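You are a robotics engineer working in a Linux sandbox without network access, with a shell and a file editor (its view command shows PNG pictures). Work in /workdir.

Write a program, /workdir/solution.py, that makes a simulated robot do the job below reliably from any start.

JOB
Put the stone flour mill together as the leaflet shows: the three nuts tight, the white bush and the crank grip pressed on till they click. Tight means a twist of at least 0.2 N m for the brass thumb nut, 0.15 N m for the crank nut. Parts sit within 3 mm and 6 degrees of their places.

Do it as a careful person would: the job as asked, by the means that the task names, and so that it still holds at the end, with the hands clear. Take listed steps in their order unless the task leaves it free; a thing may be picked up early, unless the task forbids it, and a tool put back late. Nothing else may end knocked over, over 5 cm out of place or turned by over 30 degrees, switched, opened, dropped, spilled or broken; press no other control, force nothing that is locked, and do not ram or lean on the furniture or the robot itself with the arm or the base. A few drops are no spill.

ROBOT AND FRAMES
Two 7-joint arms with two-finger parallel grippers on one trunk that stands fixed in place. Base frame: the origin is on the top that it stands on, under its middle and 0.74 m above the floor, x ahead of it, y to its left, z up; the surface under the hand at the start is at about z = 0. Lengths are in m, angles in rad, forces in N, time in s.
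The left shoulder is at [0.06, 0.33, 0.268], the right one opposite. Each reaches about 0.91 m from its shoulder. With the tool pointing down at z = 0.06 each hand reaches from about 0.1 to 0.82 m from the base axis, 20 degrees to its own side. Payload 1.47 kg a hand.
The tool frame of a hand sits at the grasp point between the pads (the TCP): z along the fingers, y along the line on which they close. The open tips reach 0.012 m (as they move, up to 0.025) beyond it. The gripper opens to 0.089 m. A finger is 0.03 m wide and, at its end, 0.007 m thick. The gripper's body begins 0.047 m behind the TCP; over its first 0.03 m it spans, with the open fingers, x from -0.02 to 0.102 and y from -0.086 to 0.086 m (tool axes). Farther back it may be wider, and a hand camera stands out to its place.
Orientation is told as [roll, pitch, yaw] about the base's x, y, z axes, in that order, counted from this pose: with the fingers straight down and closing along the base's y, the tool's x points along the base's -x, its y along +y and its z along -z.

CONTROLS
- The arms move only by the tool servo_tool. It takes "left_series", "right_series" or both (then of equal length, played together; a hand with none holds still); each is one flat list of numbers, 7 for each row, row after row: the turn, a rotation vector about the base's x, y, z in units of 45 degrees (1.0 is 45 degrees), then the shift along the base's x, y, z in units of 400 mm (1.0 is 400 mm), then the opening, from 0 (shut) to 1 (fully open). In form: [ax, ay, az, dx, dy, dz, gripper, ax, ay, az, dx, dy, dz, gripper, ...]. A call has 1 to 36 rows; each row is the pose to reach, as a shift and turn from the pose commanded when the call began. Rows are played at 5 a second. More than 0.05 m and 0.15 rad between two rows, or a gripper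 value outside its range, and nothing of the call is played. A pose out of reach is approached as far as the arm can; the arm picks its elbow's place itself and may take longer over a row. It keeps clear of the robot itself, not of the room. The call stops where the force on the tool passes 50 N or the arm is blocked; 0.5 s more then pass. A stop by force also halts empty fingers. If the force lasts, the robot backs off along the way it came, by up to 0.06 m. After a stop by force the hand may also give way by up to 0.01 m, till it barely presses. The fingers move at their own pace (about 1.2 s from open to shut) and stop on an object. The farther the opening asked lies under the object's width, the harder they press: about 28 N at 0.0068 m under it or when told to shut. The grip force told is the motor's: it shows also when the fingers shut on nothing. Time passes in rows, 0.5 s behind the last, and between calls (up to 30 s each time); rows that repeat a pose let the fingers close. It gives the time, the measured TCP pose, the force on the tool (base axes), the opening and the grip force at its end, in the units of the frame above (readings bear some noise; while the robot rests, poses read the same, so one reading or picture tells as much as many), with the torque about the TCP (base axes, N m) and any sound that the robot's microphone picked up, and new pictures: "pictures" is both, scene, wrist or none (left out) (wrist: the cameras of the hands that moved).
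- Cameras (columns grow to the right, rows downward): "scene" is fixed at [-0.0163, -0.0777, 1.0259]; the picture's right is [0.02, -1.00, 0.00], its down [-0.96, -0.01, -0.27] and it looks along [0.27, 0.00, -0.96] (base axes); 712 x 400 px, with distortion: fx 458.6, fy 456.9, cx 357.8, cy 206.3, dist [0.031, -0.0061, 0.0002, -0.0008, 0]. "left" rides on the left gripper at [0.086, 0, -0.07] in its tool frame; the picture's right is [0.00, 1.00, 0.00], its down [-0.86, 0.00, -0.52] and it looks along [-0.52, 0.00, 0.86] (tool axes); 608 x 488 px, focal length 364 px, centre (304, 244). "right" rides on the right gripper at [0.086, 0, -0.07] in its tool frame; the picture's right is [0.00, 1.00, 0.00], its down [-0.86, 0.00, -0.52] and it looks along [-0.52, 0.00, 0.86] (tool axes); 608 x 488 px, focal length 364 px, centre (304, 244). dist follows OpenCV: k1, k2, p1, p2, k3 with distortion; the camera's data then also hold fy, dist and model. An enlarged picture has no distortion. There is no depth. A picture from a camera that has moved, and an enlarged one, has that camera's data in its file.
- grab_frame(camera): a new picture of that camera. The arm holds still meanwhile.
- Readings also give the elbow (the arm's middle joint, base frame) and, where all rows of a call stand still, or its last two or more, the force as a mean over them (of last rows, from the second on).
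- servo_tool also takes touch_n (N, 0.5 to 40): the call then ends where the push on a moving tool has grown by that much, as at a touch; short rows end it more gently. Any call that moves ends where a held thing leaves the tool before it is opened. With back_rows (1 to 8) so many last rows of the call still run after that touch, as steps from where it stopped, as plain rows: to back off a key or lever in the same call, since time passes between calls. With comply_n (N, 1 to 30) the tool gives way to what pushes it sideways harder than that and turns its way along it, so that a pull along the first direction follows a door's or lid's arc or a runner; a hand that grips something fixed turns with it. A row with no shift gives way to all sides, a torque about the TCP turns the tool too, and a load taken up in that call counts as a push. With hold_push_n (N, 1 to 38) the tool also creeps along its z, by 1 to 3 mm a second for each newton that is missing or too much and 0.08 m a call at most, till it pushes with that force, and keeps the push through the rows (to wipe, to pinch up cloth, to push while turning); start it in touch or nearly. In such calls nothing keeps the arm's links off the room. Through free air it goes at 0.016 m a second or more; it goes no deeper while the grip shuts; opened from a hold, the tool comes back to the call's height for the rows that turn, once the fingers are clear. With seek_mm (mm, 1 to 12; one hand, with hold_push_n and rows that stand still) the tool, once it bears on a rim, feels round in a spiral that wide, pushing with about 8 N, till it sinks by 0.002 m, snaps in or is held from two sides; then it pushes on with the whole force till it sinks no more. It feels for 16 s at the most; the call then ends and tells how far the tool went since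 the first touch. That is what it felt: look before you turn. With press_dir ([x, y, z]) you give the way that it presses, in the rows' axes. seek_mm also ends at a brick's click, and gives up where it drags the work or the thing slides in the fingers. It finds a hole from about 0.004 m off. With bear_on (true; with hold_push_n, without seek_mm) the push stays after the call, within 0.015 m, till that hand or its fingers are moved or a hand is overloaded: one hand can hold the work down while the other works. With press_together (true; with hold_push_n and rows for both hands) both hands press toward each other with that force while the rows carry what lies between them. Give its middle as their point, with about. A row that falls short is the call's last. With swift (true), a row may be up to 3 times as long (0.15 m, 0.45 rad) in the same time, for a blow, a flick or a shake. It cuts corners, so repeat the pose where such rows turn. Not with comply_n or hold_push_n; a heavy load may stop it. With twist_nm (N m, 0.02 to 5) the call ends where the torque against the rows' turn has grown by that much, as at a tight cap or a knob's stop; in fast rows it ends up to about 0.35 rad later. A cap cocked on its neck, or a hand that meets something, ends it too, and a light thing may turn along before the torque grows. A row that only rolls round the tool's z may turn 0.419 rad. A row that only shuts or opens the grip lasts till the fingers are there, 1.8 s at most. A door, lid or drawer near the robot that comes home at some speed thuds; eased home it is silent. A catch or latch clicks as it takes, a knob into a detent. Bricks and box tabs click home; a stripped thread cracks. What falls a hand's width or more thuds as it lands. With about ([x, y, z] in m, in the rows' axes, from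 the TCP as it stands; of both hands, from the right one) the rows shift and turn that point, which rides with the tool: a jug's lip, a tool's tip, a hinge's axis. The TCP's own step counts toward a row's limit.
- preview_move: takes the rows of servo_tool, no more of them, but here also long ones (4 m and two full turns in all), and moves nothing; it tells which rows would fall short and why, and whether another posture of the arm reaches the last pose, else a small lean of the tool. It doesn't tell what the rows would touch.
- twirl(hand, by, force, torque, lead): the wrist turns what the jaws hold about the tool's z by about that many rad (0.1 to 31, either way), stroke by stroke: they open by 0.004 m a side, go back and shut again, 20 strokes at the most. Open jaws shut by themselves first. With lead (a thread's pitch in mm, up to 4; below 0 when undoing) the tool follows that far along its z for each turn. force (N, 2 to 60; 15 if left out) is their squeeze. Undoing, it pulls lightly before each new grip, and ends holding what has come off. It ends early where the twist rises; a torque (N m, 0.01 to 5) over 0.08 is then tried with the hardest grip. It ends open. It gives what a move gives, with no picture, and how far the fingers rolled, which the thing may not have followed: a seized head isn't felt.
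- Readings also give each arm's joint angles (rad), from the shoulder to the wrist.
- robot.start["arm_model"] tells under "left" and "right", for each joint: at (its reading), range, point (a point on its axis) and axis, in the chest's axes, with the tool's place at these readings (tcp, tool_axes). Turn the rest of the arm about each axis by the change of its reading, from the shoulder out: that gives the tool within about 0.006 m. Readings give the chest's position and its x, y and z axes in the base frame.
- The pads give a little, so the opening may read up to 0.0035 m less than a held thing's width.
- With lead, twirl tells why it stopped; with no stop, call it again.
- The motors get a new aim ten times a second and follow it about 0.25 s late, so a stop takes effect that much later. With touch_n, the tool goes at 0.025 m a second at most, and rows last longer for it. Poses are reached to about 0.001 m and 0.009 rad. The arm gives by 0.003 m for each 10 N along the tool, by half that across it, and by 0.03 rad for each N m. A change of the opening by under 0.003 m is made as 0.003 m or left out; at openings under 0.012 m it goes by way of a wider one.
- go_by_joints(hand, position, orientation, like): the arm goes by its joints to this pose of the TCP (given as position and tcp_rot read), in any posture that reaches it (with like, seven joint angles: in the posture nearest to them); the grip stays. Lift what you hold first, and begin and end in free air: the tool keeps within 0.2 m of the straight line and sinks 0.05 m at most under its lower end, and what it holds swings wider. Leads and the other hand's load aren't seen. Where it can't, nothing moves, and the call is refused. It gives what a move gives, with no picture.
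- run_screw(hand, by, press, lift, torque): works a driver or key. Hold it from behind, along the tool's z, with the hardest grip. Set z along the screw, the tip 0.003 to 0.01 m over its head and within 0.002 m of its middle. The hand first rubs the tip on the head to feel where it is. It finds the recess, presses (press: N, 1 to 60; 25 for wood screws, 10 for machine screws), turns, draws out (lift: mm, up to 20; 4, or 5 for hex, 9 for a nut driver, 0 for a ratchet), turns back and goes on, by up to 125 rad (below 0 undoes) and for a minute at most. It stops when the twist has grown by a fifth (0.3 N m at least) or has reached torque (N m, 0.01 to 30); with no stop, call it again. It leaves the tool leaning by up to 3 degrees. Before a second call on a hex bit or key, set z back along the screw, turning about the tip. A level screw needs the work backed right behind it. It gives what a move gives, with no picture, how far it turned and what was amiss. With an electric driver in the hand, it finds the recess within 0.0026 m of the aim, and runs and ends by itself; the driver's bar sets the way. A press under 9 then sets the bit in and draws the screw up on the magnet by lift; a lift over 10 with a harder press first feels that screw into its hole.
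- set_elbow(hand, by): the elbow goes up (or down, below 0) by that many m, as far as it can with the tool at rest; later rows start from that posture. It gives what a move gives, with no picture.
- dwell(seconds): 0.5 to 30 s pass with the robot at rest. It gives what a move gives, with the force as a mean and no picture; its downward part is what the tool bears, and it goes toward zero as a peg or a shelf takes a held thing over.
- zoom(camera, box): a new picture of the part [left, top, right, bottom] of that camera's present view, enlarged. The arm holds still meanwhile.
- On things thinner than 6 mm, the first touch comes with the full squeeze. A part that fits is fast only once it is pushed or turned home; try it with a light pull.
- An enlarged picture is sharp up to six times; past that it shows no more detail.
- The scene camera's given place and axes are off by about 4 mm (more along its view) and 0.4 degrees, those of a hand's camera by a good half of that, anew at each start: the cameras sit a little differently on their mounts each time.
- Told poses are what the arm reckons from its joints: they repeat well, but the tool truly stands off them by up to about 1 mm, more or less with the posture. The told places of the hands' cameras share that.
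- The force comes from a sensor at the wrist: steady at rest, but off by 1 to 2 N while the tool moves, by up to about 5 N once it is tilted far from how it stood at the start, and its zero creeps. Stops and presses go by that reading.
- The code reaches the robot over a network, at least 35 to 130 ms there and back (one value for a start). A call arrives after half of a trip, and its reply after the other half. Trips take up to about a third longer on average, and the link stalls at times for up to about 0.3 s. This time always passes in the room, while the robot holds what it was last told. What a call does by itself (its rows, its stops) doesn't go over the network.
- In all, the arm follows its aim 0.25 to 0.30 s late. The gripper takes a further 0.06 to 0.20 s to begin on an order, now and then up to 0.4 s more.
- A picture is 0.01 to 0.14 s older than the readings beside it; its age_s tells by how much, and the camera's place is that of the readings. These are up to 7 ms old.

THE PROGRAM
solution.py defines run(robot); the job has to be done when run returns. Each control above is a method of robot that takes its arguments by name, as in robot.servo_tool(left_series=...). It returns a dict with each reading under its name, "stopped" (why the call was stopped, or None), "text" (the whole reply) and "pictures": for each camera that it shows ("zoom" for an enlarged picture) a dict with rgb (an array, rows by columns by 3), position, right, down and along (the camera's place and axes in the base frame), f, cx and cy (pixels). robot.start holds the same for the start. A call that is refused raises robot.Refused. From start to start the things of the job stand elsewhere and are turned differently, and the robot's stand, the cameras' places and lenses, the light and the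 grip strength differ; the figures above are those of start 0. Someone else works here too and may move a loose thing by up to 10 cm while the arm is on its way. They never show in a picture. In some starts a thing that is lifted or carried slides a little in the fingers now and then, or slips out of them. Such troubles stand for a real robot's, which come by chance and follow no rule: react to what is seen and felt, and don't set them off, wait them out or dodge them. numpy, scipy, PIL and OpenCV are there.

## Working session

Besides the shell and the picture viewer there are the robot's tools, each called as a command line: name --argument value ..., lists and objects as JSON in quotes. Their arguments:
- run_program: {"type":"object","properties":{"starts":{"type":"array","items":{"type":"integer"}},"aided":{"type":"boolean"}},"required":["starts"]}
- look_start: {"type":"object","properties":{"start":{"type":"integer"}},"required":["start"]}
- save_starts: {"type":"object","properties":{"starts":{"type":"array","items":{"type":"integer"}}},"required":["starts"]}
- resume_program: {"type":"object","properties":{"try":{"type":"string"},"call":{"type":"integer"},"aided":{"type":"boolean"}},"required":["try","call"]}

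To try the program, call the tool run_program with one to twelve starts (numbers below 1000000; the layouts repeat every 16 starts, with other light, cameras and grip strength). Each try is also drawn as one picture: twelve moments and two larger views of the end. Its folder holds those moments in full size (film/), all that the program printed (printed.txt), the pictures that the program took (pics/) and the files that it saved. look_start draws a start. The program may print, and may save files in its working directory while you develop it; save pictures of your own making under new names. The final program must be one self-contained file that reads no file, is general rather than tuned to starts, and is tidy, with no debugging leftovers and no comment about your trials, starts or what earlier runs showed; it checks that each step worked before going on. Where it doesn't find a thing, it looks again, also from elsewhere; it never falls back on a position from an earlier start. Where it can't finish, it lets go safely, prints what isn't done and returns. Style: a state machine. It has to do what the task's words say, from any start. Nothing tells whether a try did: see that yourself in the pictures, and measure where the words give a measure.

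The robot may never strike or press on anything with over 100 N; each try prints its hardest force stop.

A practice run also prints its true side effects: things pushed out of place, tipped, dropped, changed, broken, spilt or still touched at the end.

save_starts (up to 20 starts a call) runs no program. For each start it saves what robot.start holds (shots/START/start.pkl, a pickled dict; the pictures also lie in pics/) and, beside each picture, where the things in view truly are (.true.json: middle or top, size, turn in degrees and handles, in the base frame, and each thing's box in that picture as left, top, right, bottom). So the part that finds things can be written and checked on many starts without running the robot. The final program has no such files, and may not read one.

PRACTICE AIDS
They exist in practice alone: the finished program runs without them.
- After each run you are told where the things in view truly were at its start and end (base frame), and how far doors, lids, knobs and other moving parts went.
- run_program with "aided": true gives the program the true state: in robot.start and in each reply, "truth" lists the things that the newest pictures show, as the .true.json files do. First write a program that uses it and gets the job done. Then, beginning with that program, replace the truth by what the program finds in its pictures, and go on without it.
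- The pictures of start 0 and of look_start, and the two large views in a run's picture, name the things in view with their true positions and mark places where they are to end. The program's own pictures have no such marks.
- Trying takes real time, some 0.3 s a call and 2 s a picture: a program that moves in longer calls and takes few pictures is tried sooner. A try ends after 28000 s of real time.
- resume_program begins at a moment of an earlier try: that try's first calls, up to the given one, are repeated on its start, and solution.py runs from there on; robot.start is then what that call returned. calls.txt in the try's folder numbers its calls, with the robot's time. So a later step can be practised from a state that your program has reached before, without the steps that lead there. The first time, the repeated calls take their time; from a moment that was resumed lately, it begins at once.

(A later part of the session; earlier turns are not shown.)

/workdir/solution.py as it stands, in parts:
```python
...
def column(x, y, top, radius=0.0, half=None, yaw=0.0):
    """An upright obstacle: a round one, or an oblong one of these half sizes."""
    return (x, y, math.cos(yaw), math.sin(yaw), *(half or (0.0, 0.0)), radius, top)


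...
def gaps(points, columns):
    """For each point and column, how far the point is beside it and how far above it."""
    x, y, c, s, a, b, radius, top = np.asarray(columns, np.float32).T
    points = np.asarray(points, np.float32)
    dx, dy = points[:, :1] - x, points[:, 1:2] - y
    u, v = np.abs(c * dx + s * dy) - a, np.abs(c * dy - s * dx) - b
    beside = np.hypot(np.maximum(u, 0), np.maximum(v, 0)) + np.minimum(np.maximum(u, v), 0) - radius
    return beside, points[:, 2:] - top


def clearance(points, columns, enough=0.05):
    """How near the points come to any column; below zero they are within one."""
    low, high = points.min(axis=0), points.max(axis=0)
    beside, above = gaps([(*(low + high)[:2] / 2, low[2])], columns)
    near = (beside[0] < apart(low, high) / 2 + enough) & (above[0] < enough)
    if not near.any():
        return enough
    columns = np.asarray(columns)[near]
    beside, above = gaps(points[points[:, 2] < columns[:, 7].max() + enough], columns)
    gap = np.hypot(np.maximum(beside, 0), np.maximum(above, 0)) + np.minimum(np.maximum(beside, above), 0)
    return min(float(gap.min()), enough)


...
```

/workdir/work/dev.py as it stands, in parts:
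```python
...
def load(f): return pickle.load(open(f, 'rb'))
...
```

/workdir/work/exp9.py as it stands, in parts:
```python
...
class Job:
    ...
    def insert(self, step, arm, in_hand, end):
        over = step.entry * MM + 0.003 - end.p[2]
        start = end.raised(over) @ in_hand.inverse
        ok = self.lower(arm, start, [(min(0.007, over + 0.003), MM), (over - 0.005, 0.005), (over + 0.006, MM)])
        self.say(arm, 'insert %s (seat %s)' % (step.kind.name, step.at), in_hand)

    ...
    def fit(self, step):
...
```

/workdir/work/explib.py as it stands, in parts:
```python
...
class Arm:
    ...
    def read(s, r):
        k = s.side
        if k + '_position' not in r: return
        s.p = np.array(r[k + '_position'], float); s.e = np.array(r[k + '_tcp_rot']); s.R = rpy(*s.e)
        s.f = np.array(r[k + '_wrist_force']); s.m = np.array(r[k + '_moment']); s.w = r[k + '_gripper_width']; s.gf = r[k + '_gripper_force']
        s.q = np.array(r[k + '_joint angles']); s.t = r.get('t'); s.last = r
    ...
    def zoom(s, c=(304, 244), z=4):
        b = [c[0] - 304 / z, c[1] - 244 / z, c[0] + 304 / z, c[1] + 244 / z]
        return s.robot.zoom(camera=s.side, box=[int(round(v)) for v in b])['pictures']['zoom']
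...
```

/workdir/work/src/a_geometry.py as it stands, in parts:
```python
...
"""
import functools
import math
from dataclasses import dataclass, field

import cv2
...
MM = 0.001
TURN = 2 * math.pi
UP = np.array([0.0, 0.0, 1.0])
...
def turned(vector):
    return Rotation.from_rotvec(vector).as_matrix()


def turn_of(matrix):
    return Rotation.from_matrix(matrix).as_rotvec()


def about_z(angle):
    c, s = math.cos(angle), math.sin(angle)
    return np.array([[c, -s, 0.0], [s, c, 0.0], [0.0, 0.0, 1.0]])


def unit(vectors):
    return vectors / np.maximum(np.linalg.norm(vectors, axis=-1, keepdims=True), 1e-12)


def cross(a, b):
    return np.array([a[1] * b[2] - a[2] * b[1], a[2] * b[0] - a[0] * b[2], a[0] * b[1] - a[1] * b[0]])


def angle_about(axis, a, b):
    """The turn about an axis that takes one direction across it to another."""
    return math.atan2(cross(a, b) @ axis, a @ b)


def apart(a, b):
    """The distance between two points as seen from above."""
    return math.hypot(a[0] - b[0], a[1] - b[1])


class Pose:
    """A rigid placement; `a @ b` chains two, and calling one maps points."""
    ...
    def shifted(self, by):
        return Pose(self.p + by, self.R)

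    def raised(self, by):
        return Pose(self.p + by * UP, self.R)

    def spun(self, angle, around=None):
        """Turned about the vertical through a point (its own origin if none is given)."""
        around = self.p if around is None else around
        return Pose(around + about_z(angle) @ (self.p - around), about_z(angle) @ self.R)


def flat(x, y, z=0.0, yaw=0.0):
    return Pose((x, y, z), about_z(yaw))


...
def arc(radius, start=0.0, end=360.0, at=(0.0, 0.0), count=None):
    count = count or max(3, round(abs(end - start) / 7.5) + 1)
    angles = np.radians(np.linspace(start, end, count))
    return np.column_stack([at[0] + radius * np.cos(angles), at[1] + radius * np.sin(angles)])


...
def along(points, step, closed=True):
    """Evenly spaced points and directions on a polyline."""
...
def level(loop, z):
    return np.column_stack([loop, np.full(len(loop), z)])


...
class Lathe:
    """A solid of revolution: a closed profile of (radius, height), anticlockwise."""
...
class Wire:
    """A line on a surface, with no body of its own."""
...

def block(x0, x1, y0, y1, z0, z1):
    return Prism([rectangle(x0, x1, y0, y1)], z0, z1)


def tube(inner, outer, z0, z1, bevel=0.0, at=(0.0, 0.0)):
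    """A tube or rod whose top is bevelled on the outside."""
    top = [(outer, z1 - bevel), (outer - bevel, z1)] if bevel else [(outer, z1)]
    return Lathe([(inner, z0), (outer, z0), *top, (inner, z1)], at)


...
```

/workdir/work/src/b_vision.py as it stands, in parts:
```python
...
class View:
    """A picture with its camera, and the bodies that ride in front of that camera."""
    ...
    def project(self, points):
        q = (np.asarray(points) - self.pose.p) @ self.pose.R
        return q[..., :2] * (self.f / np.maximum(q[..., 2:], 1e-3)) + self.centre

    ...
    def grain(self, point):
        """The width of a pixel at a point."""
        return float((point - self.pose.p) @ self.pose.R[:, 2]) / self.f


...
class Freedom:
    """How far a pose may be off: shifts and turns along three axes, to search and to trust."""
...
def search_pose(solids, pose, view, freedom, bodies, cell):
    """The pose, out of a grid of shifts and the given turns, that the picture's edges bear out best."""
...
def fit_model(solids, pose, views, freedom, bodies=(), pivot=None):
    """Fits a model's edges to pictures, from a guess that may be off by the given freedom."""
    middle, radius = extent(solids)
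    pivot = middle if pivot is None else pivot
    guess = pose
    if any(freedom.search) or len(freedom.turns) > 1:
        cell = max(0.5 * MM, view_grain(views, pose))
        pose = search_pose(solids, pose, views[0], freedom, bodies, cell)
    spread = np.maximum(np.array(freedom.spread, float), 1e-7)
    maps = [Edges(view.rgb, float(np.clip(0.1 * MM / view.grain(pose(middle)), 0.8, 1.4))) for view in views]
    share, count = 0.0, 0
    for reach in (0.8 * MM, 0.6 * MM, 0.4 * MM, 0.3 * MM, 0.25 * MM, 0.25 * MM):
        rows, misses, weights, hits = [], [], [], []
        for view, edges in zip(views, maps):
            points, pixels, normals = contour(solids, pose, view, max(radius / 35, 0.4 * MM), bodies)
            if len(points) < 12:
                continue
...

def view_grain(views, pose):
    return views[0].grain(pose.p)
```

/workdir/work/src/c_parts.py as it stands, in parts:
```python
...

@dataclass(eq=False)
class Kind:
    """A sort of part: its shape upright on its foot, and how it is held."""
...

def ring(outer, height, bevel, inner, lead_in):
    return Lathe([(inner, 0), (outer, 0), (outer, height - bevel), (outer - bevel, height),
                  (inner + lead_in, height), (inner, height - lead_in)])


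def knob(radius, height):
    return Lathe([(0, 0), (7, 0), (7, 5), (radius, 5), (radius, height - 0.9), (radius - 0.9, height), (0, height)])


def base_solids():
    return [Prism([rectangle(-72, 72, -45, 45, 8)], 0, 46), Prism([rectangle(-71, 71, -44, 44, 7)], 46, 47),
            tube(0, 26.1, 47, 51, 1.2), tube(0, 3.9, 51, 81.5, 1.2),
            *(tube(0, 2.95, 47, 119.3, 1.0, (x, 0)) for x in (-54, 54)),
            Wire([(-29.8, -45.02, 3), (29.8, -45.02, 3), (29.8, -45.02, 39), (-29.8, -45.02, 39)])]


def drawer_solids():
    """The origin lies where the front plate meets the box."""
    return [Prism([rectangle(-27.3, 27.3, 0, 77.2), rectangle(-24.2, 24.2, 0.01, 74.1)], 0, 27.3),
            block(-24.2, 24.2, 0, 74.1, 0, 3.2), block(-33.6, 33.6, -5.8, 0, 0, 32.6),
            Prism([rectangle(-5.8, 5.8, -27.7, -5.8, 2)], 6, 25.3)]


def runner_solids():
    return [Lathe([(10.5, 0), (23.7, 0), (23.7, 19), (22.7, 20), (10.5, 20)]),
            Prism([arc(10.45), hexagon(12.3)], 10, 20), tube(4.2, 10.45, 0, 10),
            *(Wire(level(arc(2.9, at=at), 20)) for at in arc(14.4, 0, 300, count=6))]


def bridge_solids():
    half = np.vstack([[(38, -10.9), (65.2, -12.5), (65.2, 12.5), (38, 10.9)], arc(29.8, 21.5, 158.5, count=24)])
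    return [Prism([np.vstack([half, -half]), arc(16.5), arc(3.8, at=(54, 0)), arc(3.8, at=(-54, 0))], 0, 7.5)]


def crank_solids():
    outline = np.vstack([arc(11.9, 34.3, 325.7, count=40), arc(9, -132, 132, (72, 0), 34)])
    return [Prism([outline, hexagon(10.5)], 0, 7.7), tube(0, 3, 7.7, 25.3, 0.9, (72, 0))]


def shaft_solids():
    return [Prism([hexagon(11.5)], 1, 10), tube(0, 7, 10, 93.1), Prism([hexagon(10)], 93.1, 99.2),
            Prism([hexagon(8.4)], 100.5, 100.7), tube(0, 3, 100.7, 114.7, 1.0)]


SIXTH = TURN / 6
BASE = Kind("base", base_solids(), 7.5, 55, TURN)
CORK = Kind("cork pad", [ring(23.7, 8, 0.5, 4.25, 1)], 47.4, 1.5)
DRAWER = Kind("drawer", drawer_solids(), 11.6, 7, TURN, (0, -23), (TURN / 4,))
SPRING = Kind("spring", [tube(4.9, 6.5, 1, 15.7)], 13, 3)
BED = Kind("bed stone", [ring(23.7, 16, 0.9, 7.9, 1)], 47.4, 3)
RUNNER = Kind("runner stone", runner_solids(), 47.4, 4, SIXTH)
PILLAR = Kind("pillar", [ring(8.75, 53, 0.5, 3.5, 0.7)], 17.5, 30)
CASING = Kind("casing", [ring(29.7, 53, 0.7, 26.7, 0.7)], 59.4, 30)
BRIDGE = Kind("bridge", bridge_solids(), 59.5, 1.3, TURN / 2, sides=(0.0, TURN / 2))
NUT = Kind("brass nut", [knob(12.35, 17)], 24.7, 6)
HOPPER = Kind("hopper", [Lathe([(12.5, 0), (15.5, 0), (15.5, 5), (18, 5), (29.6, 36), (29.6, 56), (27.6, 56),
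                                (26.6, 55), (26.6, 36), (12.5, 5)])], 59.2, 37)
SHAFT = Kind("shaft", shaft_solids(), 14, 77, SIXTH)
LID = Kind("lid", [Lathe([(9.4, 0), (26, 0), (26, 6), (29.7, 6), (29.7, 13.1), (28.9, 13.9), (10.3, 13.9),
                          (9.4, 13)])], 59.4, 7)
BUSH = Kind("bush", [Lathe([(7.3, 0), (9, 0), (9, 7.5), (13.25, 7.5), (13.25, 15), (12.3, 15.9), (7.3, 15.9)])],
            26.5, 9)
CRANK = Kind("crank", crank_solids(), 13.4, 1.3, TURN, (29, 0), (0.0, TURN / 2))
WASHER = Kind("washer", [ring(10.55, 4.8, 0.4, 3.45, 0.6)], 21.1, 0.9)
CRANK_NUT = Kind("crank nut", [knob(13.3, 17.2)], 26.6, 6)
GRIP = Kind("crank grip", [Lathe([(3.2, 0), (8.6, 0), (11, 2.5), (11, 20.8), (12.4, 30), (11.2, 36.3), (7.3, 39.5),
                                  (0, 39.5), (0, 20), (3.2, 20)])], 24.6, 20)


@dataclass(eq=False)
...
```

View /workdir/work/m.png

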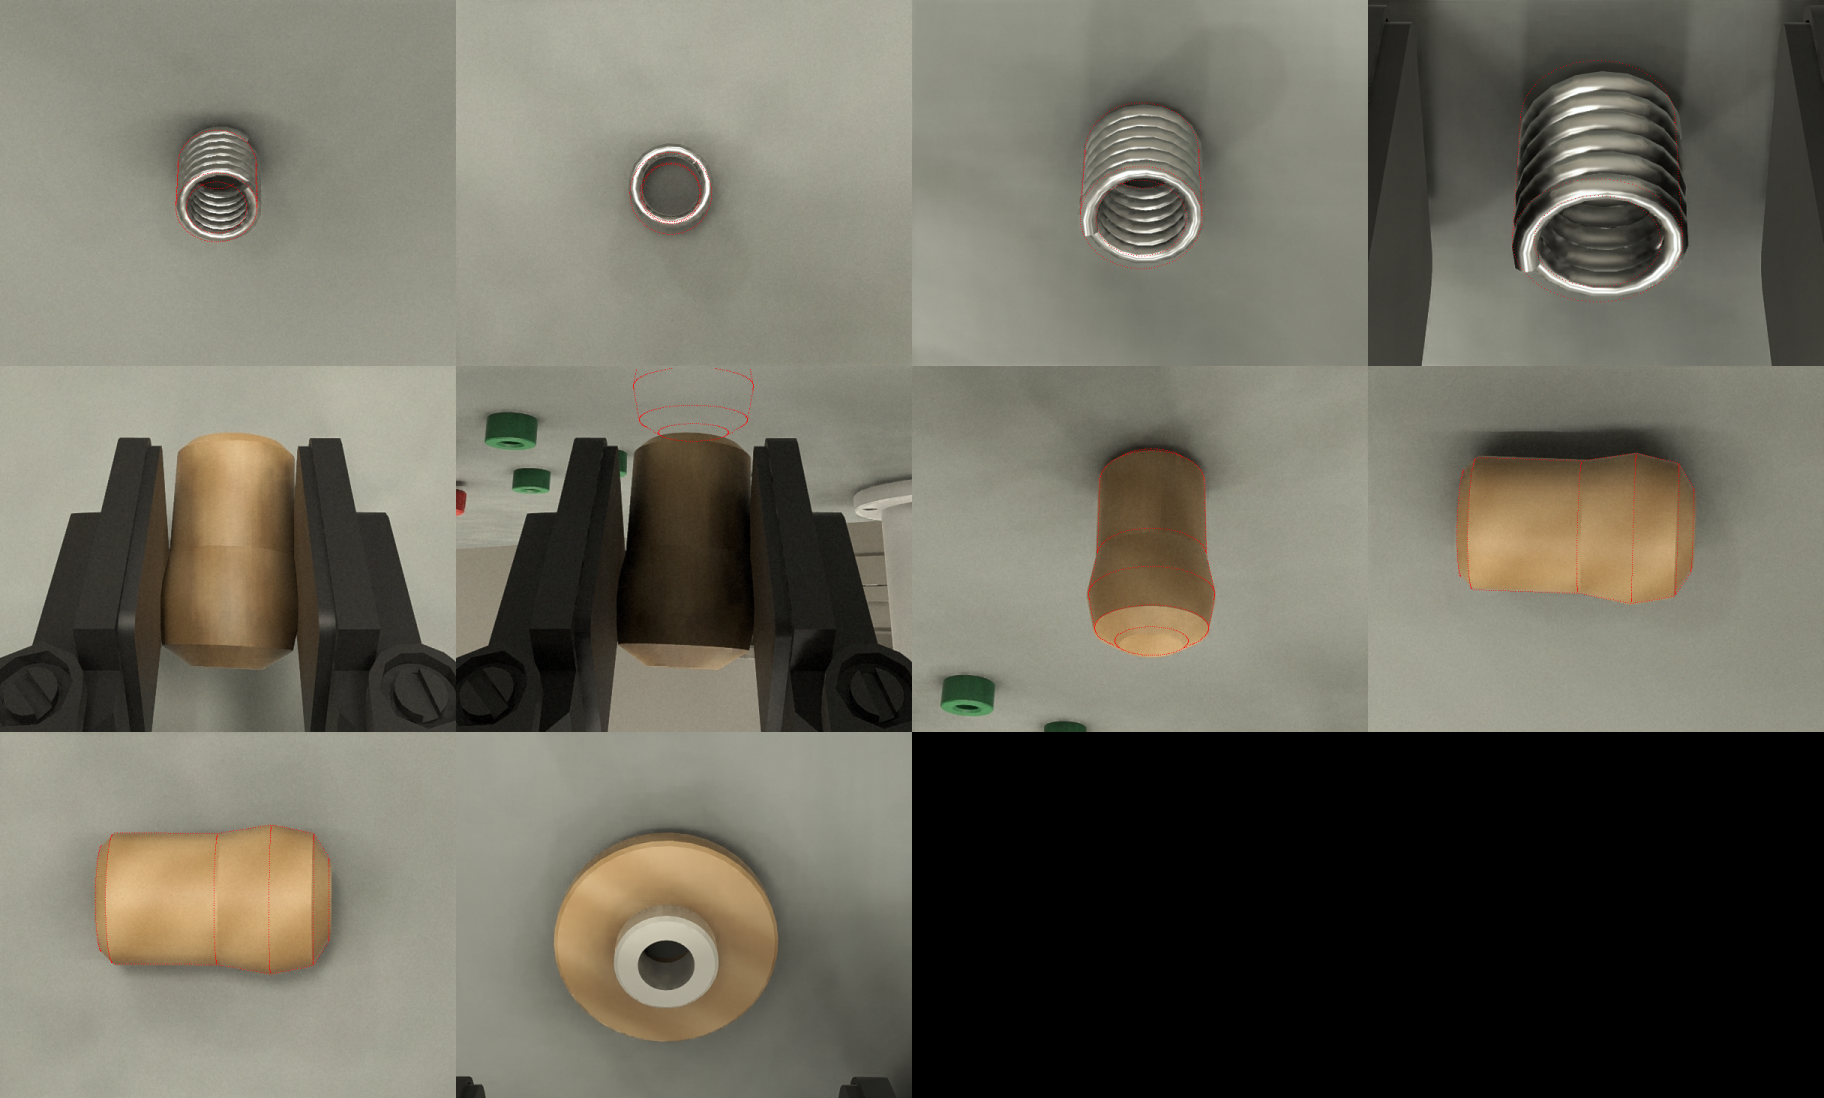

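```bash
cd /workdir/work; mkdir -p old/src2; cp src/* old/src2/; python3 - <<'E'
s=open('src/a_geometry.py').read()
s=s.replace('''import functools
import math
from dataclasses import dataclass, field
''','''import collections
import enum
import functools
import itertools
import math
from dataclasses import dataclass, field
''')
s=s.replace('''def block(x0, x1''','''class Box:
    """A plain body that hides and obstructs, but has no edges to fit."""

    def __init__(self, x0, x1, y0, y1, z0, z1):
        self.low, self.high = np.sort(np.array([(x0, y0, z0), (x1, y1, z1)], float) * MM, axis=0)

    def holds(self, points):
        return np.ones(points.shape[:-1], bool)


def block(x0, x1''')
s=s.replace('''    def spun(self, angle, around=None):''','''    def advanced(self, by):
        return Pose(self.p + by * self.R[:, 2], self.R)

    def angle_to(self, other):
        return math.acos(min(max((np.sum(self.R * other.R) - 1) / 2, -1), 1))

    def spun(self, angle, around=None):''')
open('src/a_geometry.py','w').write(s)

s=open('src/b_vision.py').read()
s=s.replace('''    guess = pose
    if any(freedom.search) or len(freedom.turns) > 1:
        cell = max(0.5 * MM, view_grain(views, pose))
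        pose = search_pose(solids, pose, views[0], freedom, bodies, cell)
''','''    if any(freedom.search) or len(freedom.turns) > 1:
        pose = search_pose(solids, pose, views[0], freedom, bodies, max(0.5 * MM, views[0].grain(pose.p)))
    guess = pose
''')
s=s[:s.index('\n\ndef view_grain')]
open('src/b_vision.py','w').write(s)

s=open('src/c_parts.py').read()
i=s.index('@dataclass(eq=False)\nclass Kind'); j=s.index('def ring(')
s=s[:i]+'''SIXTH = TURN / 6
ALL_ROUND = tuple(range(0, 360, 15))


class Hold:
    """Where the jaws can take an upright part: its width there, the place of their tips, their headings."""

    def __init__(self, width, tips, at=(0, 0), headings=ALL_ROUND):
        self.width, self.spot, self.headings = width * MM, np.array([*at, tips]) * MM, np.radians(headings)
        self.opening = self.width + min(16 * MM, 2 * self.width + 8 * MM)


class Kind:
    """A sort of part: its shape upright on its foot, its holds (the first is the one for fitting it),
    and the turn after which it looks the same (none if it is round)."""

    def __init__(self, name, solids, holds, period=0.0):
        self.name, self.solids, self.holds, self.period = name, solids, holds, period
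        self.low = np.min([solid.low for solid in solids], axis=0)
        self.high = np.max([solid.high for solid in solids], axis=0)
        self.middle, self.height = (self.low + self.high) / 2, self.high[2]
        self.corners = np.array(list(itertools.product(*zip(self.low, self.high))))


'''+s[j:]
i=s.index('SIXTH = TURN / 6\nBASE')
s=s[:i]+'''def hopper_solids():
    return [Lathe([(12.5, 0), (15.5, 0), (15.5, 5), (18, 5), (29.6, 36), (29.6, 56), (27.6, 56), (26.6, 55),
                   (26.6, 36), (12.5, 5)])]


def plug(bore, stem, step, flange, height):
    return Lathe([(bore, 0), (stem, 0), (stem, step), (flange, step), (flange, height - 0.85),
                  (flange - 0.85, height), (bore, height)])


def grip_solids():
    return [Lathe([(3.2, 0), (8.9, 0), (10.85, 1.9), (10.85, 19.2), (12.3, 28), (10.9, 35), (7, 37.5), (0, 37.5),
                   (0, 20), (3.2, 20)])]


ACROSS, LENGTHWISE, SLANTING = (0, 180), (90, 270), (-35, 35, 145, 215)
PIN = (72, 0)
BASE = Kind("base", base_solids(), [Hold(7.8, 55, headings=(-20, 0, 20, 160, 180, 200))], TURN)
CORK = Kind("cork pad", [ring(23.7, 8, 0.5, 4.25, 1)], [Hold(47.2, 1.5)])
DRAWER = Kind("drawer", drawer_solids(), [Hold(11.6, 7, (0, -23), LENGTHWISE), Hold(54.6, 8, (0, 35), LENGTHWISE),
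                                          Hold(3.1, 10, (0, 75.6), ACROSS)], TURN)
SPRING = Kind("spring", [tube(4.9, 6.6, 1.3, 14.8)], [Hold(14, 3)])
BED = Kind("bed stone", [ring(23.7, 16, 0.9, 7.9, 1)], [Hold(48, 3)])
RUNNER = Kind("runner stone", runner_solids(), [Hold(48, 4)], SIXTH)
PILLAR = Kind("pillar", [ring(8.75, 53, 0.5, 3.5, 0.7)], [Hold(18, 30)])
CASING = Kind("casing", [ring(29.7, 53, 0.7, 26.7, 0.7)], [Hold(59.6, 30)])
BRIDGE = Kind("bridge", bridge_solids(), [Hold(59, 1.3, headings=ACROSS), Hold(59, 1.3, headings=SLANTING)], TURN / 2)
NUT = Kind("brass nut", [knob(12.35, 17)], [Hold(25.4, 6)])
HOPPER = Kind("hopper", hopper_solids(), [Hold(59.8, 37)])
SHAFT = Kind("shaft", shaft_solids(), [Hold(14, 77)], SIXTH)
LID = Kind("lid", [Lathe([(9.4, 0), (26, 0), (26, 6), (29.7, 6), (29.7, 13.1), (28.9, 13.9), (10.3, 13.9),
                          (9.4, 13)])], [Hold(59, 7)])
BUSH = Kind("bush", [plug(7.3, 9, 7.5, 13.25, 15.9)], [Hold(26.8, 9)])
CRANK = Kind("crank", crank_solids(), [Hold(13.8, 1.3, (29, 0), ACROSS), Hold(24, 1.3, headings=SLANTING)], TURN)
WASHER = Kind("washer", [ring(10.55, 4.8, 0.4, 3.45, 0.6)], [Hold(21.2, 0.9)])
CRANK_NUT = Kind("crank nut", [knob(13.3, 17.2)], [Hold(27.2, 6)])
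GRIP = Kind("crank grip", grip_solids(), [Hold(24.6, 20)])


class State(enum.Enum):
    SURVEY = "look over the table and find the parts"
    CHOOSE = "work out what is to be done next"
    LOCATE = "look at a part from close by"
    SEARCH = "look for a part that is not where it was"
    GRASP = "pick it up"
    SET_DOWN = "put it on a free spot of the table"
    ALIGN = "bring it over the mill and measure both"
    INSERT = "lower it to its seat"
    SLIDE = "push the drawer in"
    CHECK = "let go and see that it sits"
    TIGHTEN = "turn a nut tight"
    PRESS = "press the bush home"
    SQUEEZE = "squeeze the grip home"
    FINISH = "set the crank as the leaflet shows it"
    RECOVER = "get clear after trouble"
    LEAVE = "take the hands away and report"


class Step:
    """One part's fitting. Its seat lies in the frame of the part it ends on (the height in that of the base);
    it meets the part it slips over at the entry height, and may come to rest proud until it is made fast."""

    def __init__(self, kind, at, entry, onto=BASE, over=None, fasten=None, proud=0.0, twist=0.0):
        self.kind, self.at, self.entry, self.proud = kind, np.array(at) * MM, entry * MM, proud * MM
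        self.onto, self.over, self.fasten, self.twist = onto, over or onto, fasten, twist
        self.period = SIXTH if kind is CRANK else kind.period


LEAFLET = [
    Step(CORK, (0, 0, 51), 81.5),
    Step(DRAWER, (0, -45, 5), 5),
    Step(SPRING, (0, 0, 59), 81.5),
    Step(BED, (0, 0, 59), 78),
    Step(RUNNER, (0, 0, 75.5), 81.5),
    Step(PILLAR, (54, 0, 47), 119),
    Step(PILLAR, (-54, 0, 47), 119),
    Step(CASING, (0, 0, 47), 95.5),
    Step(BRIDGE, (0, 0, 100), 119),
    Step(NUT, (54, 0, 107.5), 119, fasten=State.TIGHTEN, proud=6.5, twist=0.2),
    Step(NUT, (-54, 0, 107.5), 119, fasten=State.TIGHTEN, proud=6.5, twist=0.2),
    Step(HOPPER, (0, 0, 102.3), 107.5, BRIDGE),
    Step(SHAFT, (0, 0, 83.4), 95.5, RUNNER),
    Step(LID, (0, 0, 152.3), 158.3, HOPPER),
    Step(BUSH, (0, 0, 158.3), 176.5, LID, SHAFT, State.PRESS, proud=1.2),
    Step(CRANK, (0, 0, 176.3), 183, SHAFT),
    Step(WASHER, (0, 0, 184.2), 198, SHAFT),
    Step(CRANK_NUT, (0, 0, 189), 198, SHAFT, fasten=State.TIGHTEN, proud=5.4, twist=0.15),
    Step(GRIP, (*PIN, 184.2), 201.6, CRANK, fasten=State.SQUEEZE, proud=1.5),
]
'''
open('src/c_parts.py','w').write(s)
E
cat > src/d_arm.py <<'E'


# ---------------------------------------------------------------- the arms

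OPEN = 0.0888
DOWN = np.diag([-1.0, 1.0, -1.0])
MOUNT = Pose((0.0855, 0.0, -0.0695), turned((0.0, -0.5436, 0.0)) @ about_z(math.pi / 2))
SIDES = ("left", "right")
UPPER_ARM, FOREARM, ELBOW_SET, WRIST, WRIST_OFFSET = 0.2977, 0.3512, 0.2225, 0.247, 0.076
LINK_RADIUS = 0.055


class Trouble(Exception):
    """A step did not go as it should; the state machine decides what comes next."""


def hand_pose(p, yaw, pitch=0.0):
    """A tool pose with the fingers down, pitched about the line on which they close."""
    return Pose(p, about_z(yaw) @ turned((0.0, pitch, 0.0)) @ DOWN)


def tip_length(opening):
    """How far the finger tips reach beyond the TCP."""
    return math.sqrt(0.055 ** 2 - (0.035465 - (OPEN - opening) / 2) ** 2) - 0.030


def line(start, goal, step=0.04, turn=0.13):
    """Rows from one pose straight to another."""
    swing = turn_of(goal.R @ start.R.T)
    count = max(1, math.ceil(np.linalg.norm(goal.p - start.p) / step), math.ceil(np.linalg.norm(swing) / turn))
    return [Pose(start.p + (goal.p - start.p) * share, turned(swing * share) @ start.R)
            for share in np.arange(1, count + 1) / count]


def path(start, legs):
    """Rows along several legs, each a goal with the length of its rows."""
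    rows = []
    for goal, step in legs:
        rows += line(rows[-1] if rows else start, goal, step)
    return rows


def fingers(opening):
    """The two fingers as solids in the tool's frame."""
    half, tip = opening / 2 / MM, tip_length(opening) / MM
    return [Box(-15, 15, side * half, side * (half + thick), tip - high, tip - low)
            for side in (-1, 1) for thick, low, high in ((7.3, 0, 11), (14, 11, 58))]


def hand_body(opening):
    """The rest of the gripper, its camera and the wrist as solids in the tool's frame."""
    half, tip = opening / 2 / MM, tip_length(opening) / MM
    knuckle = min(86, half + 50)
    return [Box(-19, 19, -half - 25, half + 25, -70, tip - 58), Box(-27, 27, -50, 50, -100, -47),
            Box(-19, 19, -knuckle, knuckle, -100, -min(35 + 0.6 * half, 58)), Box(-38, 38, -50, 50, -160, -100),
            Box(27, 103, -17, 17, -100, -62), Box(-56, -35, -25, 25, -118, -78), Box(-46, 46, -46, 46, -300, -160)]


def finger_lines(opening):
    """The straight edges of the fingers that their own camera sees."""
    half, tip = opening / 2 / MM, tip_length(opening) / MM - 1.25
    lines = []
    for s in (-1, 1):
        lines += [[(-10, s * half, tip), (10, s * half, tip)],
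                  [(-14, s * half, tip - 5), (-14, s * half, tip - 32)],
                  [(15, s * (half + 6.95), tip - 5), (15, s * (half + 6.95), tip - 16)]]
    return [Wire(points, closed=False) for points in lines]


def camera_mount(pictures):
    """How a camera sits on its hand, from where its pictures show the open fingers."""
    freedom = Freedom((8 * MM,) * 3, (5 * MM,) * 3 + (0.003,) * 3)
    mounts = [fit_model(finger_lines(OPEN), Pose(), [View(picture, MOUNT)], freedom, pivot=MOUNT.p).pose.inverse
              for picture in pictures]
    shift = np.median([mount.p for mount in mounts], axis=0)
    return min(mounts, key=lambda mount: np.linalg.norm(mount.p - shift)) @ MOUNT


class Arm:
    """One arm: its latest readings, the pose it was last told, what it holds, and its camera."""

    def __init__(self, robot, side):
        self.robot, self.side = robot, side
        self.sign = 1 if side == "left" else -1
        self.model = {name: np.array(value, float) for name, value in robot.start["arm_model"][side].items()}
        self.chest = np.array(robot.start["chest position"], float)
        self.shoulder = self.chest + self.model["point"][0]
        self.parking = hand_pose((0.28, self.sign * 0.73, 0.34), self.sign * 1.07 + math.pi)
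        self.mount, self.lens = MOUNT, robot.start["pictures"][side]
        self.opening = OPEN
        self.load = self.in_hand = None
        self.note(robot.start)
        self.aim = self.tool

    def note(self, reply):
        def reading(name):
            return np.array(reply[f"{self.side}_{name}"], float)

        self.tool = Pose(reading("position"), Rotation.from_euler("xyz", reading("tcp_rot")).as_matrix() @ DOWN)
        self.force, self.joints = reading("wrist_force"), reading("joint angles")
        self.width = float(reading("gripper_width"))
        self.reply = reply
        if self.load:
            self.load.pose = self.tool @ self.in_hand

    @property
    def clicked(self):
        return any(sound in str(self.reply.get("heard")) for sound in ("snap", "click"))

    # -- posture

    def posture(self, pose):
        """The joint angles that reach a pose with the elbow straight up, and the spare reach."""
        hub, z = pose((0.0, 0.0, -WRIST)) - self.shoulder, pose.R[:, 2]
        forearm = unit(hub * (1, 1, 0))
        for _ in range(6):
            offset = unit(forearm - (forearm @ z) * z)
            x, y, up = hub - WRIST_OFFSET * offset
            bearing, out = math.atan2(y, x), math.hypot(x, y)
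            span = math.hypot(out, up)
            bend = (UPPER_ARM ** 2 + span ** 2 - FOREARM ** 2) / (2 * UPPER_ARM * span)
            upper = math.atan2(up, out) + math.acos(min(max(bend, -1), 1))
            fore = math.atan2(up - UPPER_ARM * math.sin(upper), out - UPPER_ARM * math.cos(upper)) - ELBOW_SET
            forearm = np.array([math.cos(fore) * math.cos(bearing), math.cos(fore) * math.sin(bearing), math.sin(fore)])
        across = np.array([-math.sin(bearing), math.cos(bearing), 0.0])
        roll = angle_about(forearm, across, cross(forearm, z))
        wind = angle_about(z, offset, pose.R[:, 0])
        joints = np.array([-self.sign * bearing, 1.392 - upper, 0.0, 0.1815 + upper - fore, -self.sign * roll,
                           math.acos(min(max(forearm @ z, -1), 1)), -self.sign * wind])
        return joints, UPPER_ARM + FOREARM - 5 * MM - span

    def frames(self, joints):
        """The tool's pose at these joint angles, and points along the arm from the shoulder to the wrist."""
        pose, points = Pose(self.chest), []
        for point, R in zip(self.model["point"], turned(self.model["axis"] * (joints - self.model["at"])[:, None])):
            points.append(pose(point))
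            pose = pose @ Pose(point - R @ point, R)
        links = np.vstack([np.linspace(points[a], points[b], 6)[1:] for a, b in ((1, 3), (3, 4))])
        return pose @ Pose(self.model["tcp"], self.model["tool_axes"].T), links

    def swing(self, start, goal):
        """What the arm passes through when its joints turn evenly from one posture to another."""
        count = 3 + int(np.abs(goal - start) @ (20, 15, 10, 15, 8, 8, 3))
        return [self.frames(joints) for joints in np.linspace(start, goal, count)]

    def within_reach(self, pose):
        inward = unit((self.shoulder - pose.p) * (1, 1, 0))
        for _ in range(60):
            if self.posture(pose)[1] >= 0.008:
                break
            pose = pose.shifted(0.004 * inward)
        return pose

    # -- motion

    def series(self, rows):
        values = []
        for pose in rows:
            values += [*turn_of(pose.R @ self.aim.R.T) / (math.pi / 4), *(pose.p - self.aim.p) / 0.4,
                       min(max(self.opening / OPEN, 0.0), 1.0)]
        return [float(value) for value in values]

    def servo(self, rows, **options):
        self.note(self.robot.servo_tool(**{f"{self.side}_series": self.series(rows)}, pictures="none", **options))

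    def arrived(self, goal):
        """Tells whether the tool got to where it was sent, and keeps track of the pose it was told."""
        off, twist = self.tool.p - goal.p, turn_of(self.tool.R @ goal.R.T)
        there = not self.reply["stopped"] and np.linalg.norm(off) < 4 * MM and np.linalg.norm(twist) < 0.04
        self.aim = Pose(goal.p + 0.15 * off, turned(0.15 * twist) @ goal.R) if there else self.tool
        return there

    def play(self, rows, **options):
        """Plays rows and tells whether all of them were reached."""
        while rows:
            count = len(list(itertools.takewhile(lambda row: row.angle_to(self.aim) < 2.9, rows[:36])))
            now, rows = rows[:count], rows[count:]
            self.servo(now, **options)
            if not self.arrived(now[-1]):
                return False
        return True

    def move(self, goal, step=0.04, **options):
        return self.play(line(self.aim, goal, step), **options)

    def set_opening(self, opening):
        self.opening = opening
        self.play([self.aim])

    def swing_to(self, goal):
        """Goes by the joints to a pose, in the plain elbow-up posture."""
        orientation = Rotation.from_matrix(goal.R @ DOWN).as_euler("xyz")
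        try:
            self.note(self.robot.go_by_joints(hand=self.side, position=goal.p.tolist(),
                                              orientation=orientation.tolist(), like=self.posture(goal)[0].tolist()))
        except self.robot.Refused:
            return False
        return self.arrived(goal)

    def twirl(self, by, torque):
        """Screws on what lies between the jaws, and tells whether the torque was reached."""
        self.note(self.robot.twirl(hand=self.side, by=by, torque=torque, lead=1))
        self.aim, self.opening = self.tool, self.width
        return "torque" in str(self.reply["stopped"])

    def lean(self, force):
        """Presses straight down, making up for the arm's give, and tells whether something clicked."""
        outward, start = unit((self.aim.p - self.shoulder) * (1, 1, 0)), self.aim
        clicked = False
        for _ in range(16):
            more = min(force + 2 - self.force[2], 4)
            goal = self.aim.shifted(MM * (0.12 * self.force * (1, 1, 0) - more * (0.45 * UP + 0.2 * outward)))
            self.servo([goal])
            self.aim, clicked = goal, self.clicked
            if clicked or self.reply["stopped"] or self.force[2] > force or start.p[2] - self.tool.p[2] > 6 * MM:
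                break
        if self.reply["stopped"]:
            self.aim = self.tool
        self.move(start, 4 * MM)
        return clicked

    # -- the camera

    def view_of(self, picture, tool=None):
        tool = tool or self.tool
        return View(picture, tool @ self.mount, [(fingers(self.width), tool)])

    def picture(self):
        return self.robot.grab_frame(camera=self.side)["pictures"][self.side]

    def close_view(self, points, margin=4 * MM):
        """An enlarged picture that takes in the given points."""
        whole = self.view_of(self.lens)
        size = whole.size.astype(float)
        pixels = np.clip(whole.project(points), 0, size)
        span = np.ptp(pixels, axis=0) + 2 * margin / abs(whole.grain(np.mean(points, axis=0)))
        half = size / 2 * np.clip((span / size).max(), 1 / 6, 1.0)
        middle = np.clip((pixels.min(0) + pixels.max(0)) / 2, half, size - half)
        box = [int(round(value)) for value in (*(middle - half), *(middle + half))]
        return self.view_of(self.robot.zoom(camera=self.side, box=box)["pictures"]["zoom"])
E
rm src/f_room.py
cat > src/e_room.py <<'E'


# ---------------------------------------------------------------- the room

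def skin(box, gap):
    """Points on the faces of a box."""
    axes = [np.linspace(a, b, math.ceil((b - a) / gap) + 1) for a, b in zip(box.low, box.high)]
    points = np.array(np.meshgrid(*axes)).reshape(3, -1).T
    return points[(np.isclose(points, box.low) | np.isclose(points, box.high)).any(axis=1)]


@functools.lru_cache(maxsize=None)
def hand_skin(millimetres):
    opening = millimetres * MM
    return np.vstack([skin(box, 8 * MM) for box in fingers(opening)]
                     + [skin(box, max(12 * MM, -0.2 * box.high[2])) for box in hand_body(opening)])


def hand_points(opening):
    """Points all over the fingers, the gripper, its camera and the wrist."""
    return hand_skin(round(min(max(opening, 0.0), OPEN) / MM))


@functools.lru_cache(maxsize=None)
def part_points(kind):
    points = []
    for solid in kind.solids:
        if isinstance(solid, Lathe):
            points += [solid.at + level(arc(r, count=17), z) for r, z in solid.profile]
        elif isinstance(solid, Prism):
            points += [along(level(solid.loops[0], z), 6 * MM)[0] for z in (solid.low[2], solid.high[2])]
    return np.vstack(points)


def column(x, y, top, radius=0.0, half=None, yaw=0.0):
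    """An upright obstacle: a round one, or an oblong one of these half sizes."""
    return (x, y, math.cos(yaw), math.sin(yaw), *(half or (0.0, 0.0)), radius, top)


def columns_of(solids, pose):
    for solid in solids:
        middle, half = pose((solid.low + solid.high) / 2), (solid.high - solid.low) / 2
        top = middle[2] + np.abs(pose.R[2]) @ half
        if isinstance(solid, Lathe) and abs(pose.R[2, 2]) > 0.95:
            yield column(*middle[:2], top, half[0])
        elif not isinstance(solid, Wire):
            level_axis = np.abs(pose.R[2]).argmin()
            yaw = math.atan2(pose.R[1, level_axis], pose.R[0, level_axis])
            yield column(*middle[:2], top, half=tuple((np.abs(about_z(-yaw) @ pose.R) @ half)[:2]), yaw=yaw)


def gaps(points, columns):
    """For each point and column, how far the point is beside it and how far above it."""
    x, y, c, s, a, b, radius, top = np.asarray(columns, np.float32).T
    points = np.asarray(points, np.float32)
    dx, dy = points[:, :1] - x, points[:, 1:2] - y
    u, v = np.abs(c * dx + s * dy) - a, np.abs(c * dy - s * dx) - b
    beside = np.hypot(np.maximum(u, 0), np.maximum(v, 0)) + np.minimum(np.maximum(u, v), 0) - radius
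    return beside, points[:, 2:] - top


def clearance(points, columns, enough=0.04):
    """How near the points come to any column; below zero they are within one."""
    low, high = points.min(axis=0), points.max(axis=0)
    beside, above = gaps([(*(low + high)[:2] / 2, low[2])], columns)
    near = (beside[0] < apart(low, high) / 2 + enough) & (above[0] < enough)
    if not near.any():
        return enough
    columns = np.asarray(columns)[near]
    beside, above = gaps(points[points[:, 2] < columns[:, 7].max() + enough], columns)
    gap = np.hypot(np.maximum(beside, 0), np.maximum(above, 0)) + np.minimum(np.maximum(beside, above), 0)
    return min(float(gap.min()), enough)


TRUNK = [column(0, 0, 0.05, 0.058), column(-0.022, 0, 0.118, half=(0.1, 0.03)), column(-0.03, 0, 1.0, 0.045)]


def foot_of(arm):
    return column(*arm.shoulder[:2], 0.34, 0.066)


@dataclass(eq=False)
class Thing:
    """A part on the table, in a hand or, with its step, on the mill."""
    kind: Kind
    pose: Pose
    step: Step = None
    fast: bool = False

    @property
    def middle(self):
        return self.pose(self.kind.middle)

    @property
    def corners(self):
        return self.pose(self.kind.corners)

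    @property
    def top(self):
        return self.corners[:, 2].max()

    @property
    def columns(self):
        return list(columns_of(self.kind.solids, self.pose))


class Room:
    """What is known to stand within the arms' reach, and the poses that an arm failed to get to."""

    def __init__(self, arms):
        self.arms = arms
        self.things, self.clutter, self.denied = [], [], []

    def other(self, arm):
        return self.arms[1 - self.arms.index(arm)]

    @property
    def mill(self):
        return [thing for thing in self.things if thing.step or thing.kind is BASE]

    @property
    def loose(self):
        return [thing for thing in self.things if not thing.step and thing.kind is not BASE]

    @property
    def base(self):
        return self.fitted(BASE)

    def fitted(self, kind):
        return next(thing for thing in self.mill if thing.kind is kind)

    def done(self, step):
        return next((thing for thing in self.things if thing.step is step), None)

    def seat(self, step, mate=None):
        """Where a step's part comes to rest, going by the part it ends on or by another mate."""
        frame = self.fitted(mate or step.onto).pose
        return flat(*frame(step.at * (1, 1, 0))[:2], step.at[2] + step.proud, frame.yaw)

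    def move_mill(self, pose):
        change = pose @ self.base.pose.inverse
        for thing in self.mill:
            thing.pose = change @ thing.pose

    def bodies(self, around):
        """The parts that may hide some of this one."""
        return [(thing.kind.solids, thing.pose) for thing in self.things
                if thing is not around and apart(thing.middle, around.middle) < 0.2]


class Space:
    """What one arm has to keep clear of, with the other arm parked or at a given pose."""

    def __init__(self, room, arm, without=(), other_tool=None):
        self.room, self.arm, other = room, arm, room.other(arm)
        tool, links = other.frames(other.posture(other_tool or other.parking)[0])
        columns = [*TRUNK, *room.clutter, foot_of(other), *columns_of(fingers(0.05) + hand_body(0.05), tool),
                   *(column(x, y, z + LINK_RADIUS, LINK_RADIUS) for x, y, z in links),
                   *(piece for thing in room.things if thing not in without for piece in thing.columns)]
        self.for_links, self.for_hand = np.array(columns), np.array(columns + [foot_of(arm)])

    def gap(self, tool, links, points):
        return min(clearance(tool(points), self.for_hand), clearance(links, self.for_links, 0.1) - LINK_RADIUS)

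    def comfort(self, tool):
        """How far the arm is from its limits at a pose: above zero it gets there, from one on with room to spare."""
        joints, reach = self.arm.posture(tool)
        wrist = tool((0.0, 0.0, -WRIST))
        if any(arm is self.arm and apart(pose.p, tool.p) < 0.02 and pose.angle_to(tool) < 0.3
               for arm, pose in self.room.denied):
            return -1.0
        return min((2.75 - max(abs(joints[4]), abs(joints[6]))) / 0.6, (joints[5] - 0.35) / 0.3, (reach - 0.008) / 0.04,
                   *((apart(wrist, arm.shoulder) - 0.185) / 0.04 for arm in self.room.arms))

    def ease(self, tool, points, rise=0.06):
        """Like comfort, for a hand that comes down to a pose and has to pass what stands there."""
        comfort = min(self.comfort(tool), self.comfort(tool.raised(rise)))
        if comfort < 0:
            return comfort
        links = self.arm.frames(self.arm.posture(tool)[0])[1]
        over_table = tool(points[points[:, 2] < -0.03])[:, 2].min()
        room = (min(self.gap(tool, links, points), over_table) - 3 * MM) / 0.012
        return min(comfort, room, 1.0) + 0.04 * (min(comfort, 3) + min(room, 3)) * (room > 0)

    def passage(self, start, goal, points):
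        """The stops of a clear swing between two postures, close enough to follow it; None if it isn't clear."""
        frames = self.arm.swing(start, goal)
        if any(self.gap(tool, links, points) < 0.018 or tool(points)[:, 2].min() < 0.02 for tool, links in frames):
            return None
        places = np.array([tool.p for tool, _ in frames])
        bulge = np.linalg.norm(places - np.linspace(places[0], places[-1], len(places)), axis=1).max()
        sag = min(places[0, 2], places[-1, 2]) - places[:, 2].min()
        legs = math.ceil(math.sqrt(max(bulge / 0.16, sag / 0.035, 1.0)))
        return [self.arm.frames(joints)[0] for joints in np.linspace(start, goal, legs + 1)[1:-1]]

    def route(self, goal, points):
        """The pose to rise to and the stops to swing through, on the lowest clear way to above a goal."""
        arm = self.arm
        drift = arm.joints - arm.posture(arm.tool)[0]
        for tucked, height in itertools.product((False, True), np.arange(0.06, 0.42, 0.02)):
            stops = [arm.within_reach(pose.raised(max(0.0, height - pose.p[2]))) for pose in (arm.aim, goal)]
            postures = [arm.posture(stops[0])[0] + drift, arm.posture(stops[1])[0]]
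            if tucked:
                halfway = arm.frames((postures[0] + postures[1]) / 2)[0]
                outward = unit((halfway.p - arm.shoulder) * (1, 1, 0))
                stops.insert(1, Pose((*(arm.shoulder + 0.33 * outward)[:2], height), halfway.R))
                postures.insert(1, arm.posture(stops[1])[0])
            swings = []
            for start, end, stop in zip(postures, postures[1:], stops[1:]):
                between = self.passage(start, end, points)
                if between is None:
                    break
                swings += [*between, stop]
            else:
                return stops[0], swings
        return None
E
python3 -c "
from dev import *
print(len(hand_points(0.05)), len(hand_points(0.0888)))
r=start(0); print(r['arm_model']['left']['point'])"
```

```text
1254 1262
[[0.06, 0.33, 0.0], [0.06, 0.33, 0.0], [-0.0208, 0.4132, 0.2691], [0.0194, 0.3864, 0.2895], [0.3054, 0.1829, 0.2988], [0.3054, 0.1829, 0.2988], [0.3666, 0.1377, 0.2018]]
```

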